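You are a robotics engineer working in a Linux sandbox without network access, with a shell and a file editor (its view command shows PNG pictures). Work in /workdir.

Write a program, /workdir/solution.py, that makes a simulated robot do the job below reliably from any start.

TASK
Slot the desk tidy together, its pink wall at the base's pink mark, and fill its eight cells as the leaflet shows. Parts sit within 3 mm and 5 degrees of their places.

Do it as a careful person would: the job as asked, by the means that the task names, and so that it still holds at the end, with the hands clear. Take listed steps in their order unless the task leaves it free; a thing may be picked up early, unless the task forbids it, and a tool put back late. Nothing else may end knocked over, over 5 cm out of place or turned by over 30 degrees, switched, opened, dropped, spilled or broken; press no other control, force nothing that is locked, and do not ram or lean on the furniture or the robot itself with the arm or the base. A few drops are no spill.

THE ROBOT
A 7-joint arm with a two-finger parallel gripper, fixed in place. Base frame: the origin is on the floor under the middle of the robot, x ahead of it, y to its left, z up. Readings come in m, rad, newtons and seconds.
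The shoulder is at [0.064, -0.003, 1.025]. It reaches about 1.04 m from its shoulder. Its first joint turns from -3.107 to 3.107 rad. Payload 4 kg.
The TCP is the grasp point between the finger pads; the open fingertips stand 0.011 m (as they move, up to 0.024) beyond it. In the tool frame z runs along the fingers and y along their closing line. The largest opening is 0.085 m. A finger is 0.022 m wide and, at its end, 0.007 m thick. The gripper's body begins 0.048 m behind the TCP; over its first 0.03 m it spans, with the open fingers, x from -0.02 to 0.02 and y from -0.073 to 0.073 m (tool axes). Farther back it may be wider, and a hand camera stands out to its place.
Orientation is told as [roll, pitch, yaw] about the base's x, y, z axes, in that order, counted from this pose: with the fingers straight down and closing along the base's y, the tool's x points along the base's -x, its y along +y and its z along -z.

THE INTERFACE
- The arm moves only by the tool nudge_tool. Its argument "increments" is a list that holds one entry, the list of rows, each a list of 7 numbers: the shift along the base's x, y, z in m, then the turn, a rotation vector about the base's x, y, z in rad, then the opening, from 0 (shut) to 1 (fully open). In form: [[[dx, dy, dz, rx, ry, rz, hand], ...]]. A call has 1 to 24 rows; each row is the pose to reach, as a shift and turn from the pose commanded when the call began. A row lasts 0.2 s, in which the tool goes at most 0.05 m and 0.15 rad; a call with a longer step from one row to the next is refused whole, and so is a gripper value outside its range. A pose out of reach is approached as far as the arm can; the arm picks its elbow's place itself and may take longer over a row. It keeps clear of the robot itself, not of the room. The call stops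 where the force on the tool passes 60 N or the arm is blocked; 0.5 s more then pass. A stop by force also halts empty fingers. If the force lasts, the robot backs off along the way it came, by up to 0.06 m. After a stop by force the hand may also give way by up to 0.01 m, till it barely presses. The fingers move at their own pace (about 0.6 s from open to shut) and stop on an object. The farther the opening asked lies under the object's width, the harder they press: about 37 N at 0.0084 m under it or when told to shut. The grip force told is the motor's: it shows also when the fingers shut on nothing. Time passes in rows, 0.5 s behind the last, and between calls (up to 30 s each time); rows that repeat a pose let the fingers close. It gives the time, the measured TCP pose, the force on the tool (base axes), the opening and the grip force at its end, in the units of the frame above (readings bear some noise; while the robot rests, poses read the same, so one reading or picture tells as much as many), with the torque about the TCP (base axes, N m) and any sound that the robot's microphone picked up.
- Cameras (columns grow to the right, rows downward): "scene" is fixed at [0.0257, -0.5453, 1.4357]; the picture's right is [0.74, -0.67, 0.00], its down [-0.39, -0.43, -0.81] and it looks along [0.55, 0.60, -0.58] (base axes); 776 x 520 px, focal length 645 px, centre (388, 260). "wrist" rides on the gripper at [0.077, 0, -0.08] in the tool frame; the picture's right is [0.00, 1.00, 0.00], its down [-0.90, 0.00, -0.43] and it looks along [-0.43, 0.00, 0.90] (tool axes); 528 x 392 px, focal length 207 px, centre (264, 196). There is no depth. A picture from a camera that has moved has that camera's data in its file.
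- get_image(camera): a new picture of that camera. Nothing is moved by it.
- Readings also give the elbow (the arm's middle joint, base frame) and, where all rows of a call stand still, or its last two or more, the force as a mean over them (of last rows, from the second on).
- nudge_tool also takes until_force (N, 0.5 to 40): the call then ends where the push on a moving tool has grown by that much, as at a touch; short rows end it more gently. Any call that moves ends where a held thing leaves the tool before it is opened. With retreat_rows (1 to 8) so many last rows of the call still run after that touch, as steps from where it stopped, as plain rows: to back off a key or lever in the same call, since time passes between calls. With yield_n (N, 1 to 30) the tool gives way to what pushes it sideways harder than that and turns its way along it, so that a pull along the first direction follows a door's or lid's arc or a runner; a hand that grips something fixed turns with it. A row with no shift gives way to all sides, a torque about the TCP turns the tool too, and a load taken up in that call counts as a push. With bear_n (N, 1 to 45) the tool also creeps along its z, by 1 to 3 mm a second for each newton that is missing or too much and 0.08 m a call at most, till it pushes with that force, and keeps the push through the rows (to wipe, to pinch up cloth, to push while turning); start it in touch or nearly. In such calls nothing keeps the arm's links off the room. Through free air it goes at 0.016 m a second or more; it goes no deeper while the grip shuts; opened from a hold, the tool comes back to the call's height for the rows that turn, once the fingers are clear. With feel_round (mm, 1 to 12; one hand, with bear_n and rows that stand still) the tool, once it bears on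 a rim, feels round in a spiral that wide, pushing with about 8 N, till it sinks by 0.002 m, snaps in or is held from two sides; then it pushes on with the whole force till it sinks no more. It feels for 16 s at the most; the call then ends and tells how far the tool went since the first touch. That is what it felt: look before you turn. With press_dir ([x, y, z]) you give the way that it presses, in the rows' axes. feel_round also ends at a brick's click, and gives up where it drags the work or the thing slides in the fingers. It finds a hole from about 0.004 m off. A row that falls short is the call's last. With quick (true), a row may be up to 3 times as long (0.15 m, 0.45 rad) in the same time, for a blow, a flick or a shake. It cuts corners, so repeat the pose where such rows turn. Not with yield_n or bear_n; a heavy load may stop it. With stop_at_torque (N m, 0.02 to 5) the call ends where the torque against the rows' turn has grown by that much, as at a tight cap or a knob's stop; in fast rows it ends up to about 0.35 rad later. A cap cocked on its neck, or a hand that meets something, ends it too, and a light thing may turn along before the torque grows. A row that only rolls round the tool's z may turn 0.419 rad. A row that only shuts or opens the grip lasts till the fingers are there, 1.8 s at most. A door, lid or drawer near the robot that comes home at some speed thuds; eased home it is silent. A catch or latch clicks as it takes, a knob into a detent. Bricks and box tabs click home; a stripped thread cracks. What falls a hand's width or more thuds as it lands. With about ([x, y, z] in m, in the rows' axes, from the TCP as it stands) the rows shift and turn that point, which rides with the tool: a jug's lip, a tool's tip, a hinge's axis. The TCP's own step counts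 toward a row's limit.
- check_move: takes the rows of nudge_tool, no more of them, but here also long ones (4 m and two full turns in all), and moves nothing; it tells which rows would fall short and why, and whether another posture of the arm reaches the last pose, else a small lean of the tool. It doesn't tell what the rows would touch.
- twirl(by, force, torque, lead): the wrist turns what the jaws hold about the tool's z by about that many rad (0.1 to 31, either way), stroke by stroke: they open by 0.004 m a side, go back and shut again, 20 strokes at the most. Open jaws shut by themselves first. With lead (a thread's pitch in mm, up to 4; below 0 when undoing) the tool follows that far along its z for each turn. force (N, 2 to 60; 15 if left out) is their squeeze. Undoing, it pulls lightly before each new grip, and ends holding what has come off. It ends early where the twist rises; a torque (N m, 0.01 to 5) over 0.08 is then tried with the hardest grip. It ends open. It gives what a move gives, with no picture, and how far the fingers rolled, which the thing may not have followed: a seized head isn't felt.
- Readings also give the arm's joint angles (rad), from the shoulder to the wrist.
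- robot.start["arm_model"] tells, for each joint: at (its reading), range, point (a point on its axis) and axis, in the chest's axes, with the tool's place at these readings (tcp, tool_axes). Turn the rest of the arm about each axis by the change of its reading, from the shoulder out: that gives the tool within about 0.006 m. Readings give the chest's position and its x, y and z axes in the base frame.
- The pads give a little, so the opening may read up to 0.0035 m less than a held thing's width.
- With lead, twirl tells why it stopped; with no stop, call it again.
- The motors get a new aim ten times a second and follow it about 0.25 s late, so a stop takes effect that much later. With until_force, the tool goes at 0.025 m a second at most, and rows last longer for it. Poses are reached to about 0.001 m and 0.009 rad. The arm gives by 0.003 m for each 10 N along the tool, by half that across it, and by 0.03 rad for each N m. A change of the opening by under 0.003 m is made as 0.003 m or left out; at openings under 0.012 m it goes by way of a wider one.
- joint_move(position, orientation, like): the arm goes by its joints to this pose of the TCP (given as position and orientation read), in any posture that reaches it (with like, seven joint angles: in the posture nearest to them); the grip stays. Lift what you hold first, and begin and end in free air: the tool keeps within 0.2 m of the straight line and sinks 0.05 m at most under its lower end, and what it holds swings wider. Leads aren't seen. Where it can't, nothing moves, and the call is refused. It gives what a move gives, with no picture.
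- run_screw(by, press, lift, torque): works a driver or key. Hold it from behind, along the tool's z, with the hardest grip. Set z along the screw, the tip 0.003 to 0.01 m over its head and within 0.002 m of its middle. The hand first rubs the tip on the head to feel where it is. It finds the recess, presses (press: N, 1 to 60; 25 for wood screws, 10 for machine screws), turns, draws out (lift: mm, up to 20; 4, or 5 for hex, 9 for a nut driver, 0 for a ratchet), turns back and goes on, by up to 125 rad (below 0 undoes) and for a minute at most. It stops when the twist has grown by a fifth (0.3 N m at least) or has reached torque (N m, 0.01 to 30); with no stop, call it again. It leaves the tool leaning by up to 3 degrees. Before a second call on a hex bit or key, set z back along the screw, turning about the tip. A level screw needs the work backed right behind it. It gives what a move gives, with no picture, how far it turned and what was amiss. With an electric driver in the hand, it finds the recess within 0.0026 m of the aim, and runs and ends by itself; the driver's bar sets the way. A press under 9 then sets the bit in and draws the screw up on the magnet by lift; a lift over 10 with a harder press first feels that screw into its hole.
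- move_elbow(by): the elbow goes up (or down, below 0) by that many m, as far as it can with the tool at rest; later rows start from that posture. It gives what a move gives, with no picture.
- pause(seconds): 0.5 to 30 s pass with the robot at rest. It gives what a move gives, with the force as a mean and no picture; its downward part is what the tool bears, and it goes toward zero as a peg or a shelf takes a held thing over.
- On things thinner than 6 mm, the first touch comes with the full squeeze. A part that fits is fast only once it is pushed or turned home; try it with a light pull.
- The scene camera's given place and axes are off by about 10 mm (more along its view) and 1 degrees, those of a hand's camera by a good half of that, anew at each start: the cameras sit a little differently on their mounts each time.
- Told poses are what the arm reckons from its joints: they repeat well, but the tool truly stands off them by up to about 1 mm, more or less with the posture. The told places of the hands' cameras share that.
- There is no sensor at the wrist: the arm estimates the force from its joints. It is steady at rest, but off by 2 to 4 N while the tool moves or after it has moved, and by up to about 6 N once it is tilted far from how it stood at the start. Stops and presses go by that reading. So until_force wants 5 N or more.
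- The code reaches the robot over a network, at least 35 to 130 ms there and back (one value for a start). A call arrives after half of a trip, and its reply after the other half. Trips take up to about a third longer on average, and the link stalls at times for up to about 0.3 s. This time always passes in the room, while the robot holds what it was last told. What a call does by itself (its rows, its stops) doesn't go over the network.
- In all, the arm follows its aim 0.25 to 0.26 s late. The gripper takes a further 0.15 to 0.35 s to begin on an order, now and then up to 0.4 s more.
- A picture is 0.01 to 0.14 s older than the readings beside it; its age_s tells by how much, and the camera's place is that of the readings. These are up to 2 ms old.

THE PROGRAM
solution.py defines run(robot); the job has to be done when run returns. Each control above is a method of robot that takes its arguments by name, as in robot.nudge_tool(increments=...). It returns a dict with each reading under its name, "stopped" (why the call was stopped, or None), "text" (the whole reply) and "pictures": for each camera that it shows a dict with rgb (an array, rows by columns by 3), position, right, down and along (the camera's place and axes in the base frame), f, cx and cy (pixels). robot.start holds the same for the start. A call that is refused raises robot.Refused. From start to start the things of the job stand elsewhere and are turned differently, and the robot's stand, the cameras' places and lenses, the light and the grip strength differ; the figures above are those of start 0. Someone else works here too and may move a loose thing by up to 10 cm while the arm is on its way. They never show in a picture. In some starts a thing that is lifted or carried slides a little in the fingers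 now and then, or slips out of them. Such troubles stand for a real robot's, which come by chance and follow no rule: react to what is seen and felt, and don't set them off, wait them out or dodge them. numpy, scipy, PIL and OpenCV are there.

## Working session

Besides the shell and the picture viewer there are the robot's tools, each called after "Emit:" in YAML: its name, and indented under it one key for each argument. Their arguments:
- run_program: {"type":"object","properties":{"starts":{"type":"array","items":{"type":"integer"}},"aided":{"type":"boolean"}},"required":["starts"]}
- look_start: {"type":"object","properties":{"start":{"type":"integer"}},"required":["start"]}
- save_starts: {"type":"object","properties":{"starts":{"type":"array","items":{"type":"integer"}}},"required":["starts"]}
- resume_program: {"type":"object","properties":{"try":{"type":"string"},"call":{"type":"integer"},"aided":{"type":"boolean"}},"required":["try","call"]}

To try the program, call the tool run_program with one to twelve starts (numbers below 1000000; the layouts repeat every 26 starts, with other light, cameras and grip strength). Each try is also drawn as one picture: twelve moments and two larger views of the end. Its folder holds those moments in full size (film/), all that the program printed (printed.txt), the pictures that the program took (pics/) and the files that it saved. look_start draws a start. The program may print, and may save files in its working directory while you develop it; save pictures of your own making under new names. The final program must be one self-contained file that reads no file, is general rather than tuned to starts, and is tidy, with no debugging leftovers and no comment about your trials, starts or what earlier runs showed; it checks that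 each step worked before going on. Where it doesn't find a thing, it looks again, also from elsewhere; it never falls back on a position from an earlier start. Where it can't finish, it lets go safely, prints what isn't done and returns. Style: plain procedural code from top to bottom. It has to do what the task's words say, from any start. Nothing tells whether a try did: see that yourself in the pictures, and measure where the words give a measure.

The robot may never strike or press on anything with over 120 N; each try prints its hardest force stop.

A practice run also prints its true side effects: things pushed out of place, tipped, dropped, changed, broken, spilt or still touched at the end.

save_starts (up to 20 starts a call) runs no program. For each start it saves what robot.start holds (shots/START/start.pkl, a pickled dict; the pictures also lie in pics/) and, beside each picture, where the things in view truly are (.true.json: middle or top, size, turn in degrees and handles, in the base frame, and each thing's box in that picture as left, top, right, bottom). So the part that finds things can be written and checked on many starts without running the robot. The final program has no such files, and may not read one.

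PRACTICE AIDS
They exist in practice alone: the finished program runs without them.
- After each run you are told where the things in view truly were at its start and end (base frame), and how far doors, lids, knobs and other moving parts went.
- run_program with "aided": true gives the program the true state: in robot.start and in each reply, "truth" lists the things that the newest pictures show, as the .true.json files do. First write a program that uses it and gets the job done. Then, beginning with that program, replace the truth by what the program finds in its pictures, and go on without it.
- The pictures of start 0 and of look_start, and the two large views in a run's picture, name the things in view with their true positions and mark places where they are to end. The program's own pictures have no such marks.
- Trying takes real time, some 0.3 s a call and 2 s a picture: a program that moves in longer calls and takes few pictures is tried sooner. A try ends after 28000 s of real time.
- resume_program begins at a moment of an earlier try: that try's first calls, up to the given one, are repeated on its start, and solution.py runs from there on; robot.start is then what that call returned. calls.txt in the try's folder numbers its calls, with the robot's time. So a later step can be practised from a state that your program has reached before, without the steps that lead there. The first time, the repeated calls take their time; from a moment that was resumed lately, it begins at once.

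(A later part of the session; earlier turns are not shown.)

```bash
cd /workdir && cat src/a_shapes.py src/c_plan.py
```

```text
"""Slots the desk tidy together and fills it as the leaflet shows, guided by the wrist camera.

Every thing is modelled as a few convex, coloured pieces. The same models serve to find the things in the
pictures and to keep the hand clear of them. Poses are 4 x 4 matrices in m, shapes are given in mm.
"""
import functools
import itertools
from types import SimpleNamespace

import cv2
import numpy as np
from scipy.ndimage import map_coordinates
from scipy.spatial import ConvexHull
from scipy.spatial.transform import Rotation

MM = 0.001
inverse = np.linalg.inv


# ---------------------------------------------------------------- poses

def pose(position=(0, 0, 0), rotation=np.eye(3)):
    matrix = np.eye(4)
    matrix[:3, :3], matrix[:3, 3] = rotation, position
    return matrix


def shift(x, y, z):
    return pose((x, y, z))


def turn(axis, degrees):
    c, s = np.cos(np.radians(degrees)), np.sin(np.radians(degrees))
    i, j = {'x': (1, 2), 'y': (2, 0), 'z': (0, 1)}[axis]
    matrix = np.eye(4)
    matrix[i, i], matrix[i, j], matrix[j, i], matrix[j, j] = c, -s, s, c
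    return matrix


def twist(six):
    """The pose for a shift and a rotation vector."""
    return pose(six[:3], Rotation.from_rotvec(six[3:]).as_matrix())


def untwist(matrix):
    return np.r_[matrix[:3, 3], Rotation.from_matrix(matrix[:3, :3]).as_rotvec()]


def about(point, motion):
    """The motion, made about the point instead of the origin."""
    return pose(point) @ motion @ pose(-point)


def is_near(first, second, distance, angle):
    miss = untwist(inverse(first) @ second)
    return np.linalg.norm(miss[:3]) < distance and np.linalg.norm(miss[3:]) < angle


def apply(matrix, points):
    return points @ matrix[:3, :3].T + matrix[:3, 3]


def unit(vectors):
    return vectors / (np.linalg.norm(vectors, axis=-1, keepdims=True) + 1e-12)


def heading(vector):
    return np.degrees(np.arctan2(vector[1], vector[0]))


def tilt(vector):
    """Degrees between a unit vector and straight up."""
    return np.degrees(np.arccos(np.clip(vector[2], -1, 1)))


def tool_pose(position, spin, lean=0, side=0):
    """Fingers down and the camera towards the heading spin; with lean the fingers point ahead of it."""
    return pose(position) @ turn('z', spin) @ turn('y', -lean) @ turn('x', 180 + side)


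# ---------------------------------------------------------------- shapes

def piece(colour, corners):
    corners = np.array(list(corners), float) * MM
    planes = np.unique(np.round(ConvexHull(corners).equations, 6), axis=0)
    return SimpleNamespace(colour=colour, corners=corners, planes=planes)


def block(colour, x, y, z):
    return piece(colour, itertools.product(x, y, z))


def drum(colour, *rings):
    """A round piece through rings of (radius, height)."""
    angles = np.linspace(0, 2 * np.pi, 24, endpoint=False)
    return piece(colour, [(r * np.cos(a), r * np.sin(a), z) for r, z in rings for a in angles])


def board(colour, outline):
    return piece(colour, [(x, y, z) for x, z in outline for y in (-3, 3)])


def thing(name, kind, colour, pieces, **more):
    corners = np.vstack([p.corners for p in pieces])
    middle = (corners.min(0) + corners.max(0)) / 2
    return SimpleNamespace(name=name, kind=kind, colour=colour, pieces=pieces, corners=corners, middle=middle,
                           radius=np.linalg.norm(corners - middle, axis=1).max(), top=corners[:, 2].max(),
                           planes=np.vstack([p.planes for p in pieces]),
                           firsts=np.cumsum([0] + [len(p.planes) for p in pieces[:-1]]),
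                           hull=piece(colour, corners / MM).planes, is_wall=kind in ('long', 'cross'),
                           pose=None, last_seen=None, seat=None, placed=False,
                           moves=0, seatings=0, presses=0, doubts=0, **more)


def make_base():
    """Origin in the middle of the top face, the pink mark towards -x."""
    slots = [block('hole', (x - 3.25, x + 3.25), (y - 12.4, y + 12.4), (0, 0.02))
             for x in (-48, 0, 48) for y in (-72, 72)]
    return thing('base', 'base', 'wood', [block('wood', (-68, 68), (-120, 120), (-15, 0)),
                                          block('pink', (-67.5, -60.5), (-30, 30), (0, 0.02))] + slots)


def make_wall(name, kind, colour, outlines, creases, top_edge):
    """The creases are the corners of its outline; the top edge's frame lies on the middle of that edge."""
    return thing(name, kind, colour, [board(colour, outline) for outline in outlines], width=6 * MM,
                 creases=np.array([(x, 0, z) for x, z in creases]) * MM, top_edge=top_edge)


def make_long_wall(colour, height):
    """Origin in the middle of the edge that rests on the base, x along the wall."""
    half = height / 2
    ends = [-108] + [x + side for x in (-96, -48, 0, 48, 96) for side in (-3.35, 3.35)] + [108]
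    strip = [(-108, 0), (108, 0), (108, half), (-108, half)]
    teeth = [[(a, half), (b, half), (b, height - 2.5), (b - 2.5, height), (a + 2.5, height), (a, height - 2.5)]
             for a, b in zip(ends[::2], ends[1::2])]
    tabs = [[(x - 12, 0), (x + 12, 0), (x + 12, -7.5), (x + 10.5, -9), (x - 10.5, -9), (x - 12, -7.5)]
            for x in (-72, 72)]
    creases = [corner for corner in sum(teeth, strip) if corner not in strip[2:]]
    return make_wall(colour + ' wall', 'long', colour, [strip] + teeth + tabs, creases, shift(0, 0, height * MM))


def make_cross_wall(number):
    """Origin in the middle of the lower edge, the tall end towards +x."""
    ends = [-60, -51.35, -44.65, -3.35, 3.35, 44.65, 51.35, 60]
    outlines = [[(a, foot), (b, foot), (b, 52 + b / 4), (a, 52 + a / 4)]
                for a, b, foot in zip(ends, ends[1:], (0, 20, 0, 26, 0, 32, 0))]
    return make_wall(f'cross wall {number}', 'cross', 'white', outlines, [(60, 0), (60, 67), (-60, 37), (-60, 0)],
                     shift(0, 0, 52 * MM) @ turn('y', -14))


def make_box(name, height):
    """Origin in the middle of the foot, as for all items."""
    colour = name.split()[0]
    ends = (0, 0.22 * height, 0.3 * height, height)
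    pieces = [block(c, (-18, 18), (-18, 18), z) for c, z in zip((colour, 'white', colour), zip(ends, ends[1:]))]
    return thing(name, 'box', colour, pieces, width=36 * MM, body=height * MM)


def make_tube(name, width, ends, spout=()):
    """A round item whose bands are by turns white and coloured; the last one is a little wider."""
    colour, r = name.split()[0], width / 2
    pieces = [drum('white', (r - 2, 0), (r - 0.5, 2), (r - 0.5, ends[0]))]
    for band, low, high in zip(itertools.cycle((colour, 'white')), ends, ends[1:]):
        radius = r if high == ends[-1] else r - 0.4
        pieces.append(drum(band, (radius, low), (radius, high)))
    pieces += [drum(colour, *rings) for rings in spout]
    return thing(name, 'tube', colour, pieces, width=width * MM, body=ends[-1] * MM)


def make_items():
    return [make_tube('green bottle', 36, (5.5, 15, 20, 80, 85), [((10.5, 85), (10.5, 102)), ((3.5, 102), (2, 115))]),
            make_box('orange box', 100),
            make_tube('purple tube', 36, (5.5, 15, 20, 75.5, 81, 100)),
            make_box('blue box', 94),
            make_tube('red pot', 36, (5.5, 10.5, 14.5, 49.3, 54.7, 72)),
            make_box('black box', 72),
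            make_tube('yellow pot', 36, (5.5, 10.5, 14.5, 49.3, 54.7, 72)),
            make_tube('teal stick', 33, (5.5, 10.5, 14.5, 45.5, 51, 82))]


def fingertip(opening):
    """How far the fingertips stand beyond the TCP."""
    return np.sqrt(0.0575 ** 2 - (opening / 2 - 0.0057) ** 2) - 0.033


def make_hand(opening):
    """The fingers and the hand in the tool frame, for an opening in m."""
    h, tip = opening / MM / 2, fingertip(opening) / MM
    knuckle = (55.5 + h * 0.153, -64 - h * 0.54)
    pieces = []
    for s in (-1, 1):
        pieces.append(block('hand', (-11, 11), (s * h, s * (h + 7)), (tip - 37.5, tip)))
        pieces.append(block('hand', (-7.5, 7.5), (s * h, s * (h + 13.5)), (tip - 40, tip - 6)))
        pieces.append(piece('hand', [(u, s * (h + y), tip - z) for x, y, z in (
            (7.5, 0, 37), (7.5, 13.5, 37), (13.5, 27, 45), (13.5, 32, 49), (13.5, 32, 58), (13.5, 0, 58))
            for u in (-x, x)]))
        for x, a, b in ((13.5, (h + 25, tip - 52), knuckle), (19.5, (h + 7.5, tip - 45), (13.2, -77.5))):
            pieces.append(piece('hand', [(u, s * (y + dy), z + dz) for u in (-x, x) for y, z in (a, b)
                                         for dy, dz in ((-7, 0), (7, 0), (0, -7), (0, 7))]))
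    pieces.append(block('hand', (-30, 30), (-43, 43), (-90, -60)))
    return thing('hand', 'hand', 'hand', pieces)


def points_on(pieces, spacing):
    """Points all over and through some pieces."""
    lines = np.vstack([np.linspace(a, b, int(np.linalg.norm(b - a) / spacing) + 2)
                       for part in pieces for a, b in itertools.combinations(part.corners, 2)])
    spread = np.unique(np.round(lines / spacing / 1.5), axis=0, return_index=True)[1]
    return np.vstack([part.corners for part in pieces] + [lines[spread]])


@functools.lru_cache
def hand_points(opening):
    """Points all over the fingers, and over the wrist and the camera with some room to spare."""
    bulk = [drum('hand', (48, -80), (55, -130), (55, -340)), block('hand', (-66, -35), (-28, 28), (-133, -67)),
            block('hand', (30, 111), (-30, 30), (-128, -67)), block('hand', (0, 93), (-53, 53), (-178, -122))]
    return np.vstack([points_on(make_hand(opening).pieces, 4 * MM), points_on(bulk, 14 * MM)])


def clearance(w, points, obstacles):
    """How far at least the points are from the obstacles, up to 3 cm. Room above table and mat counts more."""
    gap = min(0.03, 2.5 * (points[:, 2].min() - w.table))
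    for one in obstacles:
        local = apply(inverse(one.pose), points)
        near = local[((local > one.corners.min(0) - gap) & (local < one.corners.max(0) + gap)).all(1)]
        if len(near):
            outside = (near @ one.hull[:, :3].T + one.hull[:, 3]).max(1).min()
            gap = min(gap, 2.5 * outside if one.kind == 'mat' else outside)
        if gap < 0:
            break
    return gap


def cast(things, origin, rays):
    """For each unit ray: how far it goes, and the colour that it meets first."""
    depth, colours = np.full(len(rays), np.inf), np.full(len(rays), '', object)
    for one in things:
        centre = apply(one.pose, one.middle) - origin
        near = np.flatnonzero(centre @ centre - (rays @ centre) ** 2 < one.radius ** 2)
        if not len(near):
            continue
        height = one.planes[:, :3] @ apply(inverse(one.pose), origin) + one.planes[:, 3]
        rate = rays[near] @ (one.pose[:3, :3] @ one.planes[:, :3].T) + 1e-12
        crossing = -height / rate
        enter = np.maximum.reduceat(np.where(rate < 0, crossing, 0), one.firsts, axis=1)
        leave = np.minimum.reduceat(np.where(rate > 0, crossing, np.inf), one.firsts, axis=1)
        enter[enter >= leave] = np.inf
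        first, hit = enter.argmin(1), enter.min(1)
        nearer = hit < depth[near]
        depth[near[nearer]] = hit[nearer]
        colours[near[nearer]] = np.array([p.colour for p in one.pieces], object)[first[nearer]]
    return depth, colours


# ---------------------------------------------------------------- planning grips

SHOULDER, UPPER_ARM, FOREARM, WRIST = np.array([0.06, 0, 1.025]), 0.4208, 0.3143, 0.31
LONGEST_SPAN = 0.728
FULL_OPENING = 0.085
TALLEST = 0.115


def wrist_of(tool):
    return tool[:3, 3] - WRIST * tool[:3, 2] - SHOULDER


def to_numbers(tool):
    """Position, swing from upright, and the spin counted so that it never passes the last joint's stop."""
    swing = unit(np.cross((0, 0, -1), tool[:3, 2])) * np.radians(tilt(-tool[:3, 2]))
    spin, bearing = heading(Rotation.from_rotvec(-swing).apply(tool[:3, 0])), heading(wrist_of(tool))
    return np.r_[tool[:3, 3], swing[:2], np.radians(bearing + (spin - bearing + 180) % 360 - 180)]


def from_numbers(numbers):
    return twist(np.r_[numbers[:5], 0]) @ tool_pose((0, 0, 0), np.degrees(numbers[5]))


def strain(tool):
    """How awkward the pose is for the arm with its elbow up; infinite if out of reach."""
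    wrist = wrist_of(tool)
    span = np.linalg.norm(wrist)
    if not 0.275 < span <= LONGEST_SPAN or wrist[0] < 0.1:
        return np.inf
    across = unit(np.cross((0, 0, 1), wrist))
    dip = np.arccos((FOREARM ** 2 + span ** 2 - UPPER_ARM ** 2) / (2 * FOREARM * span))
    forearm = unit(wrist) * np.cos(dip) + np.cross(across, unit(wrist)) * np.sin(dip)
    bend = np.degrees(np.arccos(forearm @ tool[:3, 2]))
    hinge = unit(np.cross(forearm, tool[:3, 2]))
    roll = abs(np.degrees(np.arctan2(hinge @ tool[:3, 0], -hinge @ tool[:3, 1])))
    spin = abs(np.degrees(to_numbers(tool)[5]) - heading(wrist))
    if not 18 < bend < 110 or max(roll, spin) > 150 or hinge @ across < -0.55:
        return np.inf
    return (roll / 150) ** 2 + ramp(span, 0.7, LONGEST_SPAN) + ramp(span, 0.32, 0.275) + ramp(bend, 30, 18)


def drawn_in(tool):
    """The pose, shifted towards the robot if the arm is too short for it."""
    wrist = wrist_of(tool)
    excess = np.linalg.norm(wrist[:2]) - np.sqrt(LONGEST_SPAN ** 2 - wrist[2] ** 2) + 1e-6
    return shift(*(-max(excess, 0) * unit(wrist[:2])), 0) @ tool


def known(w, *without):
    return [one for one in w.things if one.pose is not None and not any(one is o for o in without)]


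def next_part(w):
    return next((one for one in w.things if not one.placed), None)


def ceiling(w):
    """The height above which the hand and its load pass over everything, even if a wall swings down in the grip."""
    tops = [apply(one.pose, one.corners)[:, 2].max() for one in known(w, w.held)]
    may_swing = w.held and w.held.is_wall and abs(w.grip[0, 3]) > 0.01
    return max([w.mat + TALLEST] + tops) + (0.074 if may_swing else 0.014)


def lowest(tool, load):
    """The lowest point of the hand and of the load, which is given in the tool's frame."""
    return apply(tool, np.vstack([hand_points(0.02), load]))[:, 2].min()


def raised(w, tool, load=np.zeros((0, 3))):
    return drawn_in(shift(0, 0, max(0, ceiling(w) - lowest(tool, load))) @ tool)


def standing(one):
    return tilt(one.pose[:3, 2]) < 30


def turns_of(one):
    """The turns about its upright that leave the thing looking the same."""
    return [turn('z', a) for a in range(0, 360, {'tube': 5, 'box': 90, 'long': 180, 'cross': 360}[one.kind])]


def level(one):
    """Rolls the model of a lying tube about its axis so that its y is level."""
    if one.kind == 'tube' and not standing(one):
        one.pose = one.pose @ turn('z', heading(one.pose[2, :2]))


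def make_grip(cost, tool, width, room=0.02, tipped=np.eye(4)):
    """A way to hold a thing. The tool's pose is in the thing's frame; the closing fingers may tip the thing first."""
    return SimpleNamespace(cost=cost, tool=tool, reach=tipped @ tool, width=width,
                           opening=min(round(width + room, 3), FULL_OPENING))


def upright_grips(one):
    """Grips from above, with which the thing can be put in its place."""
    if one.kind == 'long':
        return [make_grip((x / 24) ** 2 + lean / 40 + (27 - depth) / 12,
                          tool_pose((x * MM, 0, one.top + (24.5 - depth - lean / 20) * MM), 0, lean), one.width)
                for x in (0, -24, 24, -48) for lean in (0, 15, 30, 40, 50) for depth in (27, 19)]
    if one.kind == 'cross':
        return [make_grip(cost + lean / 20, tool_pose((x * MM, 0, z * MM), spin, lean), one.width)
                for x, z, cost in ((5.5, 60, 0), (21, 56, 4), (24, 57, 4), (27, 58, 4), (-24, 45, 5))
                for spin in (0, 180) for lean in (0, 10, 17, 24, 30)]
    back = shift(0, 0, 8 * MM - fingertip(one.width))
    return [make_grip((32 - depth) / 12 + abs(lean) / 12 + cost,
                      tool_pose((0, 0, one.body - (depth - 8) * MM), 0, lean) @ back, one.width, room)
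            for depth in (32, 27, 22, 18, 15) for lean in (0, 12, -12, 24, -24)
            for room, cost in ((0.02, 0), (0.008, 3), (0.005, 8))]


def side_grips(one, leans, shares=(0.65, 0.5, 0.8)):
    """Grips on an item that lies, at some shares of its height."""
    return [make_grip(k / 4 + (14 - depth) / 6 + abs(share - 0.6) * 3,
                      tool_pose((0, 0, share * one.body), 0, lean) @ shift(0, 0, depth * MM - fingertip(one.width)),
                      one.width)
            for k, lean in enumerate(leans) for depth in (13, 9, 6) for share in shares]


def edge_grips(one, edge, places, leans=(0, 30), angles=(0, 20, -20, 35, -35, 50, -50)):
    """Grips on an edge of a wall that leans, or lies with room for a finger under that edge."""
    grips = []
    for x, spin, lean, angle in itertools.product(places, (0, 180), leans, angles):
        hinge = edge @ shift(x * MM, 0, -9.5 * MM)
        tool = hinge @ tool_pose((0, 0, -4.5 * MM), spin, lean) @ shift(0, 0, -fingertip(one.width))
        grips.append(make_grip((x / 24) ** 2 + lean / 30 + abs(angle) / 30, tool, one.width, 0.02 + abs(angle) / 15000,
                               hinge @ turn('x', angle) @ inverse(hinge)))
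    return grips


def places_along(one):
    """Where along a wall it may be gripped, in mm from its middle."""
    return (0, 24, -24, 44, -44) + (72, -72) * (one.kind == 'long')


def span_grips(one):
    """Grips across a wall that lies flat, with one fingertip at its top edge and one at its lower edge."""
    grips, slope = [], np.degrees(np.arcsin(one.top_edge[2, 0]))
    slants = ((0, 0), (25, 0), (-25, 0), (0, 16), (0, -16), (25, 16), (25, -16), (-25, 16), (-25, -16))
    for x, face, spin, (lean, side), room in itertools.product(places_along(one), (90, -90), (0, 180), slants,
                                                               (0.016, 0.008)):
        tab = 9 * MM * (abs(x) == 72)
        top, width = (apply(one.top_edge, np.array([(x + dx) * MM, 0, 0]))[2] + tab for dx in (0, 11))
        middle = shift(x * MM, 0, top / 2 - tab) @ turn('y', -slope / 2) @ turn('x', face)
        depth = 2.5 * MM + np.sin(np.radians(abs(side))) * (width / 2 + 0.01)
        tool = middle @ tool_pose((0, 0, 0), spin, lean, side) @ shift(0, 0, depth - fingertip(width))
        grips.append(make_grip(abs(x) / 30 + abs(lean) / 25 + abs(side) / 8 + 0.016 / room, tool, width, room))
    return grips


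def short_of_seat(one, tool):
    """How far above its seat a cross wall has to be let go if the fingers would meet the middle long wall."""
    fingers = apply(tool, hand_points(0.006))
    return max(0, 0.0535 - fingers[np.abs(fingers[:, 0]) < 0.004, 2].min(initial=1)) if one.kind == 'cross' else 0


def slight_opening(one):
    return round(one.width + (0.01 if one.is_wall else 0.005), 3)


def best_station(w, one, poses, tool, opening, obstacles, wanted):
    """Of some poses of the thing, each with a cost, the one that suits this pose of the tool best: (cost, pose)."""
    best, load = (np.inf, None), apply(inverse(tool), one.corners)
    usable = [(cost + 3 * abs((p @ tool)[2, 1]) + strain(p @ tool), p) for cost, p in poses
              if abs((p @ tool)[2, 1]) < 0.8 and (p @ tool)[2, 2] < -0.45]
    for cost, p in sorted(usable, key=lambda u: u[0]):
        if cost >= best[0]:
            break
        gap = clearance(w, apply(p @ tool, hand_points(opening)), obstacles)
        if gap > 0.3 * wanted:
            cost += 4 * ramp(gap, wanted, 0.3 * wanted) ** 2 + strain(shift(0, 0, 0.04) @ p @ tool) / 2
            cost += strain(raised(w, p @ tool, load)) / 2
            best = min(best, (cost, p), key=lambda b: b[0])
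    return best


def obstacles_of(w, one):
    return known(w, one, *w.ignored) + w.scenery


def imagine(w, **changes):
    return SimpleNamespace(**{**vars(w), **changes})


def plan(w, one, grips, goals, purpose='move'):
    """The best way to take the thing to one of the goals, or None."""
    level(one)
    obstacles, least, way = obstacles_of(w, one), np.inf, None
    starts = [(0, one.pose @ t) for t in turns_of(one)]
    for grip in sorted(grips, key=lambda g: g.cost):
        if grip.cost >= least or not goals:
            break
        wanted = 0.009 if grip.opening > slight_opening(one) else 0.004
        effort, start = best_station(w, one, starts, grip.reach, grip.opening, obstacles, wanted)
        if grip.cost + effort < least:
            if purpose == 'seat':
                short = short_of_seat(one, grip.tool)
                tool = shift(0, 0, short + 0.004 * bool(short)) @ grip.tool
                more, goal = best_station(w, one, goals, tool, slight_opening(one), obstacles, 0.005)
            else:
                more, goal = best_station(w, one, goals, grip.tool, grip.opening, obstacles, 0.012)
            if grip.cost + effort + more < least:
                least = grip.cost + effort + more
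                way = SimpleNamespace(start=start, grip=grip, goal=goal, purpose=purpose)
    return way


def seats_of(w, one):
    return [(0, w.base.pose @ one.seat @ t) for t in turns_of(one)]


def room_around(things, clouds=()):
    """A map of the table that tells how far each spot is from the things and from some clouds of points."""
    bare = np.ones(GRID.shape[:2], np.uint8)
    for points in [apply(one.pose, one.corners) for one in things] + list(clouds):
        cv2.fillConvexPoly(bare, cv2.convexHull(cells_of(points)), 0)
    return cv2.distanceTransform(bare, cv2.DIST_L2, 5) * CELL


def mat_places(w, one, rest, yaws=range(0, 360, 30)):
    """Poses, each with a cost, in which the thing has room on the mat when it rests so."""
    waiting = [o for o in known(w, one) if o is next_part(w) or (o.is_wall and not o.placed)]
    room = np.minimum(room_around(known(w, one) + w.scenery[2:], w.reserved), room_around(waiting) - 0.02)
    room *= beyond_mat(w, GRID) < -0.008
    rest = rest @ pose(-one.middle)
    rest, places = shift(0, 0, w.mat - apply(rest, one.corners)[:, 2].min()) @ rest, []
    for yaw in yaws:
        shape = stamp([one.corners], turn('z', yaw) @ rest, 2 * int(one.radius / CELL) + 3) > 0
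        gaps = cv2.erode(room, shape.astype(np.uint8))[::14, ::14]
        for spot, gap in zip(GRID[::14, ::14][gaps > 0.015], gaps[gaps > 0.015]):
            cost = 3 * ramp(gap, 0.07, 0.015) + 2 * np.linalg.norm(spot - one.pose[:2, 3])
            places.append((cost, shift(*spot, 0) @ turn('z', yaw) @ rest))
    return places


def rack_places(w, one):
    """Poses, each with a cost, in which a wall lies flat on a rack and its top edge juts out."""
    balance = np.array([0.005, 0, 0.027]) if one.kind == 'cross' else np.array([0, 0, 0.5 * one.top - 0.004])
    body, others, places = points_on(one.pieces, 8 * MM), known(w, one, *w.ignored), []
    for rack, x, yaw, face in itertools.product(w.scenery[2:], (0, -0.034, 0.034), range(0, 360, 90), (90, -90)):
        place = rack.pose @ shift(x, 0, rack.top + one.width / 2) @ turn('z', yaw) @ turn('x', face) @ pose(-balance)
        if clearance(w, apply(place, body), others) > 0.008:
            places.append((np.linalg.norm(place[:3, 3] - one.pose[:3, 3]), place))
    return places


def onward(w, one, places, grips):
    """The places from which the thing can be taken on with one of the grips, with what that costs."""
    scenes = [(0, obstacles_of(w, one)), (8, [o for o in known(w, one) if o.is_wall or o.placed] + w.scenery)]
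    rated = [(min(extra + best_station(w, one, [place], g.reach, g.opening, obstacles, 0.012)[0]
                  for g in grips for extra, obstacles in scenes[:2 if one.is_wall else 1]), place[1]) for place in places]
    return [place for place in rated if place[0] < np.inf]


def plan_seat(w, one):
    """A plan to put the standing part in its seat."""
    return plan(w, one, upright_grips(one), seats_of(w, one), 'seat') if standing(one) else None


def plan_stand(w, one):
    """A plan to set the thing upright on the bare mat, a wall about the way round that it goes in."""
    if one.is_wall:
        grips = (upright_grips(one) if standing(one) else []) + edge_grips(one, one.top_edge, places_along(one))
        return plan(w, one, grips, mat_places(w, one, np.eye(4), range(-90, 91 if one.kind == 'cross' else 270, 30)))
    grips = upright_grips(one) if standing(one) else side_grips(one, (-45, -55, -37))
    return plan(w, one, grips, mat_places(w, one, np.eye(4)))


def plan_lay_item(w, one):
    """A plan to lay the item on the mat so that it can be set upright from there."""
    grips = side_grips(one, (90, -90, 105, -105, 75, -75, 120, -120, 135, -135), (0.65, 0.5, 0.8, 0.25))
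    places = [(cost, p @ turn('z', a)) for cost, p in mat_places(w, one, turn('y', 90)) for a in (0, 180)]
    then = [SimpleNamespace(reach=turn('z', a) @ g.reach, opening=g.opening)
            for g in side_grips(one, [-45])[3:4] for a in (0, 180)]
    return plan(w, one, grips, onward(imagine(w, scenery=w.scenery[1:]), one, places, then))


def plan_lay_wall(w, one):
    """A plan to lay the wall on a rack so that it can be set upright from there."""
    places = onward(w, one, rack_places(w, one), edge_grips(one, one.top_edge, [0], [0], (50, -50)))
    slanted = [(cost + 2, shift(0, 0, 0.003) @ place @ about(one.middle, turn('x', angle)))
               for cost, place in places for angle in (-16, 16)]
    return plan(w, one, span_grips(one), places + slanted)


def plan_topple(w, one):
    """A plan to take a wall by its lower edge, which points up, and let it lie down on the mat."""
    grips = edge_grips(one, turn('x', 180), places_along(one)[:5])
    grips += edge_grips(one, shift(0, 0, -9 * MM) @ turn('x', 180), places_along(one)[5:])
    return plan(w, one, grips, mat_places(w, one, turn('x', 130)))


def plan_drag(w, one):
    """A plan to press on the thing with shut fingers and drag it to where it has more room, nearer to the robot."""
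    obstacles, body = obstacles_of(w, one), apply(one.pose, points_on(one.pieces, 6 * MM))
    room = room_around([o for o in obstacles if o.kind not in ('mat', 'slope')])

    def crowding(slide):
        gaps, beyond = sample(room, cells_of(body + slide)), beyond_mat(w, body + slide)
        return np.mean((gaps == 0) | (beyond > 0.05)), np.mean(ramp(gaps, 0.05, 0) + 0.5 * (beyond > 0)) + slide[0]

    (overlap, crowd), shares = crowding(np.zeros(3)), np.linspace(0, 1, 8)
    slides = [turn('z', angle)[:3, 0] * length for angle in range(0, 360, 10) for length in (0.03, 0.06, 0.1, 0.15)]
    slides = [slide for slide in slides if crowding(slide)[1] < crowd - 0.03
              and all(crowding(share * slide)[0] <= overlap + 0.005 for share in shares)]
    tools = [tool_pose(apply(one.pose, one.middle) + (0, 0, 0.006), spin, lean) @ shift(0, 0, -fingertip(0))
             for lean in (0, 25) for spin in range(0, 360, 30)]
    for slide, tool in itertools.product(sorted(slides, key=lambda slide: crowding(slide)[1]), tools):
        path = (pose(share * slide) @ tool for share in shares)
        if all(strain(p) < 2 and clearance(w, apply(p, hand_points(0)), obstacles) > 0.003 for p in path):
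            return SimpleNamespace(start=one.pose, grip=make_grip(0, inverse(one.pose) @ tool, 0, 0),
                                   goal=pose(slide) @ one.pose, purpose='drag')
    return None


def plan_aside(w, one):
    return plan_stand(w, one) or (None if one.is_wall else plan_lay_item(w, one))


def plan_item(w, one):
    return plan_seat(w, one) or (plan_stand if standing(one) else plan_aside)(w, one)


def in_the_way(w, one, planner):
    """Loose things without which the planner finds a way, each with the spaces that this way needs."""
    loose = sorted((o for o in known(w, one) if not o.placed),
                   key=lambda o: clearance(w, apply(o.pose, o.middle)[None], [one])
                   + 0.1 * np.linalg.norm(o.pose[:3, 3] - one.pose[:3, 3]))
    if not planner(imagine(w, ignored=loose), one):
        return
    items, walls = [o for o in loose if not o.is_wall], [o for o in loose if o.is_wall]
    for ignored in [[o] for o in items[:4]] + [items] + [[o] + items for o in walls[:2]] + [loose]:
        way = planner(imagine(w, ignored=ignored), one)
        if way:
            spaces = [apply(tool, hand_points(way.grip.opening))
                      for tool in (way.start @ way.grip.reach, way.goal @ way.grip.tool)]
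            spaces = [points[points[:, 2] < w.mat + TALLEST] for points in spaces]
            spaces.append(apply(way.goal, points_on(one.pieces, 8 * MM)))
            needed = min(0.008, clearance(w, np.vstack(spaces), []))
            yield from ((other, spaces) for other in ignored if clearance(w, np.vstack(spaces), [other]) < needed)


def plan_clearing(w, one, planner, depth=2):
    """A plan for the thing, or else one to clear another out of its way: (thing, plan or None)."""
    way = planner(w, one)
    for other, spaces in in_the_way(w, one, planner) if depth and not way else []:
        cleared = plan_clearing(imagine(w, reserved=w.reserved + spaces), other, plan_aside, depth - 1)
        if cleared[1]:
            return cleared
    return one, way


def plan_next(w, one):
    """The next move that brings the part nearer to its seat. The awkward ways wait until it has been seen well."""
    planners = [plan_seat, plan_stand, plan_lay_wall, plan_topple] if one.is_wall else [plan_item]
    for planner in planners + [plan_drag] if one.moves > 1 else planners[:1]:
        moved, way = plan_clearing(w, one, planner)
        if way:
            return moved, way
    return one, None
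```

```bash
cd /workdir && cat src/d_motion.py src/e_find.py
```

```text
# ---------------------------------------------------------------- moving

HOME = tool_pose((0.52, 0.1, 1.08), 0)
ELBOW_UP = [0.2, 0.5, 0, 1.3, 0, 1.3, 0]
FINGERS_DOWN = np.diag([-1, 1, -1])


class Setback(Exception):
    """A step didn't work; the message says how."""


def measured(w):
    return pose(w.reply['position'], Rotation.from_euler('xyz', w.reply['orientation']).as_matrix() @ FINGERS_DOWN)


def between(start, end, step):
    """The poses from one to the other, at most a row apart."""
    a, b = to_numbers(start), to_numbers(end)
    count = int(max(np.linalg.norm(b[:3] - a[:3]) / step, np.linalg.norm(b[3:] - a[3:]) / 0.12)) + 1
    return [from_numbers(a + (b - a) * k / count) for k in range(1, count + 1)]


def rows_for(w, poses):
    return [[[*map(float, p[:3, 3] - w.aim[:3, 3]), *map(float, untwist(p @ inverse(w.aim))[3:]),
              float(w.opening / FULL_OPENING)] for p in poses]]


def forget(one):
    one.last_seen, one.pose, one.placed = one.pose, None, False


def check_grip(w):
    if w.held and w.reply['grip_width'] < w.way.grip.width - 0.004:
        lost, w.held = w.held, None
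        lost.pose = measured(w) @ inverse(w.grip)
        forget(lost)
        raise Setback(f'the {lost.name} slipped out of the fingers')


def drive(w, waypoints, touch=None, step=0.035):
    """Goes through the poses in straight lines, until a touch of so many N. Tells whether it got there."""
    poses = [p for a, b in zip([w.aim] + waypoints, waypoints) for p in between(a, b, step)]
    guard = {'until_force': touch} if touch else {}
    for k in range(0, len(poses), 22):
        batch = poses[k:k + 22]
        w.reply = w.robot.nudge_tool(increments=rows_for(w, batch + batch[-1:]), **guard)
        arrived = not w.reply['stopped'] and is_near(batch[-1], measured(w), 0.02, 0.08)
        w.aim = batch[-1] if arrived else measured(w)
        check_grip(w)
        if not arrived:
            return False
    return True


def move(w, waypoints, touch=None):
    """A move through free air. What it misses of the last pose is made up for."""
    arrived = drive(w, waypoints, touch)
    if arrived and not is_near(waypoints[-1], measured(w), 0.0015, 0.015):
        w.aim = measured(w)
        arrived = drive(w, waypoints[-1:], touch)
    if not arrived:
        raise Setback('the arm stopped short')
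    w.aim = w.aim @ twist(0.3 * untwist(inverse(w.aim) @ measured(w)))


def set_opening(w, opening, expected=None):
    """Moves the fingers and waits for them. Tells whether they came to the expected width."""
    w.opening = opening
    for _ in range(3):
        w.reply = w.robot.nudge_tool(increments=rows_for(w, [w.aim] * 2))
        if abs(w.reply['grip_width'] - (expected or opening)) < 0.003:
            return True
    return False


def swing_home(w):
    """Goes by the joints, high above the table, into the posture with the elbow up."""
    w.reply = w.robot.joint_move(position=HOME[:3, 3].tolist(), like=ELBOW_UP,
                                 orientation=Rotation.from_matrix(HOME[:3, :3] @ FINGERS_DOWN).as_euler('xyz').tolist())
    w.aim = measured(w)


def load_of(w):
    """The held thing's corners in the tool's frame."""
    return apply(inverse(w.grip), w.held.corners) if w.held else np.zeros((0, 3))


def upright_path(w, tool, more=0.0):
    """From the pose straight up until the hand and its load are above everything."""
    rise = raised(w, tool, load_of(w))[2, 3] - tool[2, 3] + more
    return [drawn_in(shift(0, 0, z) @ tool) for z in np.linspace(0, rise, int(rise / 0.03) + 2)]


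def travel(w, goal):
    """Goes up, across above everything, and down to the pose."""
    up, down = upright_path(w, w.aim), upright_path(w, goal)[::-1]
    across = [raised(w, p, load_of(w)) for p in between(up[-1], down[0], 0.034)]
    move(w, up[1:] + across + down[1:])


def hover(w, tool):
    """Goes to where the hand and its load are above everything, straight over the pose."""
    travel(w, raised(w, tool, load_of(w)))


def look(w):
    view = make_view(w.robot.get_image(camera='wrist')['pictures']['wrist'], w.reply['grip_width'])
    w.offsets.append(view.told[:3, 3] - w.reply['position'])
    if w.held:
        w.held.pose = tool_of(w, view) @ inverse(w.grip)
    return view


# ---------------------------------------------------------------- finding things

# Tool poses to look from: x and y from what is looked at, height, spin, lean and side.
CLOSE_LOOKS = [(-0.04, 0, 0.9, 0, 0, 0), (0, -0.02, 0.9, -80, 0, 0), (-0.03, 0.02, 0.9, -30, -15, 20),
               (-0.04, -0.03, 0.9, 20, 25, -20), (0, 0.02, 0.9, 80, 0, 0)]
ROUND_LOOKS = [(0, -0.04, 0.92, -80, 0, 0), (0.04, 0, 0.92, 0, 0, 0), (-0.14, 0, 0.92, 0, 20, 0),
               (0, 0.04, 0.92, 80, 0, 0)]
WIDE_LOOKS = [(-0.03, 0.22, 1.0, 20, 15, 0), (-0.16, 0.32, 1.02, 10, 0, 0), (-0.15, 0.02, 1.04, 0, 0, 0),
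              (-0.16, -0.3, 1.02, -10, 0, 0), (-0.03, -0.38, 1.0, -10, 10, 0), (-0.03, -0.2, 1.0, -10, 10, 0)]
TABLE, MAT, BASE_TOP = 0.74, 0.746, 0.761
TIDY_SEEN = 0.4


def make_parts():
    """All parts in the leaflet's order, each with its seat in the base's frame."""
    parts = []
    for colour, height, x in (('pink', 40, -48), ('yellow', 52, 0), ('teal', 64, 48)):
        parts.append(make_long_wall(colour, height))
        parts[-1].seat = shift(x * MM, 0, 0) @ turn('z', 90)
    for number, y in enumerate((0, 96, -96, 48, -48)):
        parts.append(make_cross_wall(number + 1))
        parts[-1].seat = shift(0, y * MM, 0)
    items = {one.colour: one for one in make_items()}
    for colour, x, y in (('green', 24, 72), ('orange', 24, 24), ('purple', 24, -24), ('blue', 24, -72),
                         ('black', -24, 24), ('red', -24, 72), ('yellow', -24, -24), ('teal', -24, -72)):
        parts.append(items[colour])
        parts[-1].seat = shift(x * MM, y * MM, 0)
    return parts


def make_scenery(w, middle, depth, length):
    """The mat, a slope that keeps the hand off what stands behind the mat, and the walls' racks."""
    mat = thing('mat', 'mat', 'wood', [block('wood', (-depth / 2, depth / 2), (-length / 2, length / 2), (-6, 0))])
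    slope = thing('slope', 'slope', 'wood', [piece('wood', [(depth / 2 + x, y, z) for y in (-900, 900)
                                                            for x, z in ((0, 0), (400, 0), (400, 500))])])
    mat.pose = slope.pose = middle
    scenery = [mat, slope]
    for one in known(w):
        if one.is_wall:
            scenery.append(thing('rack', 'rack', 'wood', [block('wood', (-45, 45), (-11.5, 11.5), (0, 22))]))
            scenery[-1].pose = shift(*one.pose[:2, 3], w.mat) @ turn('z', heading(one.pose[:, 0]))
    return scenery


def lookouts(w, spot, looks):
    """The tool poses for these looks at a spot, as far as the arm gets to them."""
    tools = [raised(w, tool_pose((spot[0] + x, spot[1] + y, height), *angles)) for x, y, height, *angles in looks]
    return [tool for tool in tools if strain(tool) < np.inf]


def look_from(w, tools):
    views = []
    for tool in tools:
        travel(w, tool)
        views.append(look(w))
    return views


def spot_base(w):
    """Looks for the base from high up, from one place after another."""
    for x, y in ((0, 0), (0.06, -0.15), (0.06, 0.15), (-0.1, -0.3), (-0.1, 0.3)):
        views = look_from(w, [shift(x, y, 0) @ HOME])
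        w.offset = w.offsets[-1]
        if find_base(w, views, w.base, BASE_TOP) > 0.4:
            w.base.pose = shift(*w.base.pose[:2, 3], BASE_TOP) @ turn('z', heading(w.base.pose[:, 0]))
            return views
    raise Setback('the base was not found')


def get_bearings(w):
    """Finds the base, learns from it how the camera sits and sees colours, and finds all the parts."""
    swing_home(w)
    w.mount, w.balance = MOUNT, np.ones(3)
    views = spot_base(w)
    balance_colours(w, views, w.base)
    for place in CLOSE_LOOKS:
        views += look_from(w, lookouts(w, w.base.pose[:, 3], [place]))
        calibrate(w, views, w.base, (12, 8, 4, 3, 2))
    balance_colours(w, views, w.base)
    wide = look_from(w, lookouts(w, w.base.pose[:, 3], WIDE_LOOKS))
    w.offset = np.mean(w.offsets, axis=0)
    if calibrate(w, views + wide, w.base, (6, 4, 3, 2, 2)) < 0.4:
        raise Setback('the camera could not be calibrated on the base')
    w.table, w.mat = TABLE + w.base.pose[2, 3] - BASE_TOP, MAT + w.base.pose[2, 3] - BASE_TOP
    w.scenery = make_scenery(w, *find_mat(w, views[:1] + wide))
    locate(w, views[:1] + wide, 0.2, any_pose=False)
    w.scenery = make_scenery(w, *find_mat(w, views[:1] + wide))
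    w.base.placed = True


def overlaps(one, others):
    """Whether the thing's core reaches into another thing."""
    core = apply(one.pose, one.middle + np.linspace(0, 0.7, 5)[:, None, None] * (one.corners - one.middle))
    for other in others:
        heights = apply(inverse(other.pose), core.reshape(-1, 3)) @ other.planes[:, :3].T + other.planes[:, 3]
        if (np.maximum.reduceat(heights, other.firsts, axis=1) < 0).mean(0).sum() > (0.3 if one.is_wall else 0.1):
            return True
    return False


def best_free(w, one, results):
    """The best rated of the poses in which no other thing is in its place: (rating, pose)."""
    best = (0.0, None)
    for rating, one.pose in results:
        if rating > best[0] and not overlaps(one, known(w, one)):
            best = (rating, one.pose)
    one.pose = None
    return best


def locate(w, views, least, any_pose):
    """Searches the views for all things whose place isn't known, and takes what is rated well enough."""
    for _, group in itertools.groupby([o for o in w.things if o.pose is None], lambda o: (o.kind, o.colour)):
        group = list(group)
        starts = guesses(w, views, group[0], known(w), 2 + 2 * len(group))
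        results = search(w, views, group[0], known(w), starts + [w.base.pose @ o.seat for o in group if o.moves])
        for one in group:
            rating, place = best_free(w, one, results)
            if any_pose and rating < 0.4:
                hunted = best_free(w, one, hunt(w, views, one, known(w)))
                rating, place = hunted if hunted[0] > 1.3 * rating else (rating, place)
            one.pose = place if rating > least else None
            if not any_pose and one.pose is None:
                one.last_seen = w.base.pose if place is None else place
        places = sorted((o.pose for o in group if o.pose is not None),
                        key=lambda p: np.linalg.norm(p[:3, 3] - w.base.pose[:3, 3]))
        for one, place in itertools.zip_longest(group, places):
            one.pose = place


def notice_moved(w, views):
    """Forgets the places of the loose things that the views don't show there any more, and gives these things."""
    seen = [(one, *coverage(w, nearest_views(w, views, one, len(views)), one, known(w, one)))
            for one in known(w) if not one.placed and one.doubts < 3]
    moved = [one for one, share, pixels in seen if pixels > 300 and share < 0.25]
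    for one in moved:
        one.doubts += 1
        forget(one)
    return moved


def survey(w, one):
    """Looks for a lost thing: round about where it was, then all over the table, never twice from the same places."""
    move(w, upright_path(w, w.aim)[1:])
    set_opening(w, FULL_OPENING)
    aside, views = np.random.default_rng(len(w.offsets)).uniform(-0.025, 0.025, 4), []
    for centre, looks, least in ((one.last_seen, ROUND_LOOKS, 0.35), (w.base.pose, WIDE_LOOKS, 0.2)):
        if centre is not None and one.pose is None:
            views += look_from(w, lookouts(w, centre[:, 3] + aside, looks))
            refit_tidy(w, views)
            notice_moved(w, views)
            locate(w, views, least, any_pose=True)
    one.last_seen = None


def move_tidy(w, place):
    """Takes the base, with all that is on it, to be at this pose."""
    motion = place @ inverse(w.base.pose)
    for one in w.things:
        if one.placed:
            one.pose = motion @ one.pose


def refit_tidy(w, views, spans=(8, 5, 3, 2)):
    """Follows the base and the parts on it, which may have been pushed a little. Gives the share of borders found."""
    frame = [one for one in w.things if one.placed and one.kind not in ('box', 'tube')]
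    copies = [SimpleNamespace(**vars(one)) for one in frame]
    share = fit(w, views, copies, known(w, *frame), slack_of(3, 3, 0.1, yaw=1.5), spans, w.base.pose)
    if share > TIDY_SEEN:
        move_tidy(w, copies[0].pose)
    return share


def refind_tidy(w, views):
    """Follows the base and the parts on it however far they have been pushed, by the long walls if there are any."""
    before, walls = w.base.pose, [one for one in w.things if one.placed and one.kind == 'long']
    marks = [apply(one.seat, one.corners) for one in walls] or [p.corners for p in w.base.pieces[1:]]
    evidence = layer(w, views, [one.colour for one in walls] or ('hole', 'pink'), before[2, 3] + 0.03 * bool(walls))
    yaws, tried = heading(before[:, 0]) + np.arange(-45, 46, 3), []
    for guess in [before] + propose(evidence, marks, shift(0, 0, before[2, 3]), yaws, 4, 0.004):
        move_tidy(w, guess)
        tried.append((refit_tidy(w, views, (12, 8, 5, 3, 2, 2)), w.base.pose))
    share, place = max(tried, key=lambda t: t[0])
    move_tidy(w, place if share > TIDY_SEEN else before)


def refit_held_item(w, view):
    """Finds how the item sits in the fingers. It is taken to have slid only as far as that fits the picture better."""
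    one, tool, best = w.held, tool_of(w, view), (0.0, 0.0, None)
    for favour, slack, slides in (
            (1.5, slack_of(0.5, 0.3, 0.5, 0.3, 0.3, 0.5), [(0, 0, 0)]),
            (1.3, slack_of(0.7, 0.3, 3, 0.3, 0.4, 0.6), [(0, 0, 0), (0, 5, 0), (0, 10, 0)]),
            (1.0, slack_of(3, 0.3, 3, 0.3, 4, 0.6), [(0, 0, 0), (6, 0, 0), (-6, 0, 0), (0, 4, 7), (0, 4, -7)])):
        starts = [tool @ shift(x * MM, 0, z * MM) @ turn('y', pivot) @ inverse(w.grip) for x, z, pivot in slides]
        rating = best_fit(w, [view], one, known(w, one), starts, slack, (10, 6, 4, 3, 2), tool)
        best = max((favour * rating, rating, one.pose), best, key=lambda b: b[0])
    _, rating, one.pose = best
    return rating


def refit_held_wall(w, view):
    """Finds how the wall sits in the fingers. It is seen edge on, with a step in brightness at each crease."""
    one, eye, pinch, hand = w.held, camera_of(w, view)[:3, 3], w.grip[:3, 3], make_hand(0.012)
    hand.pose, rays = tool_of(w, view), apply(one.pose, one.creases) - eye
    creases = one.creases[cast([one, hand], eye, unit(rays))[0] > np.linalg.norm(rays, axis=1) - 0.001]
    steps = np.linalg.norm(cv2.Sobel(cv2.blur(np.log(shade(w, view, 'rgb') + 40), (5, 1)), -1, 0, 1, ksize=1), axis=2)
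    steps = (steps / (cv2.dilate(steps, np.ones((5, 1))) + 0.05)) ** 2
    along, down, pivot = np.mgrid[-3.5:3.6:0.25, -2:10:1 / 3, -7:7.1:0.25].reshape(3, -1)
    turns = Rotation.from_rotvec(np.outer(np.radians(pivot), (0, 1, 0))).as_matrix()
    slides = np.column_stack([along, 0 * along, -down]) * MM
    spots = (creases - pinch) @ turns.transpose(0, 2, 1) + pinch + slides[:, None]
    evidence = sample(steps, project(w, view, apply(one.pose, spots)))
    doubt = np.minimum((along / 0.8) ** 2 + (down / 0.6) ** 2 + (pivot / 0.25) ** 2,
                       13 + (along / 1.2) ** 2 + ((down - 4.5) / 2) ** 2 + (pivot / 3) ** 2)
    best = (12 * evidence.sum(1) - doubt).argmax()
    one.pose = one.pose @ pose(slides[best]) @ about(pinch, turn('y', pivot[best]))
    return evidence[best].sum() / max(len(creases), 1)


def refit_held(w, view):
    """Brings the grip up to date. Gives a rating."""
    rating = refit_held_wall(w, view) if w.held.is_wall else refit_held_item(w, view)
    if rating > 0.15:
        w.grip = inverse(w.held.pose) @ tool_of(w, view)
    return rating


def refit_loose(w, views, one):
    """Finds exactly where a thing rests whose place is roughly known. Gives a rating by the last view."""
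    tried = []
    for one.pose in [one.pose, one.pose @ turn('z', 180)][:2 if one.kind == 'cross' else 1]:
        tried.append((settle(w, views, one, known(w, one), (10, 6, 4, 3, 2)), one.pose))
    best = max(tried, key=lambda t: t[0])[1]
    return best_fit(w, views[-1:], one, known(w, one), [best], slack_of(0.3, 0.3, 0.3, 0.1, 0.1, 0.3), (2,))
```

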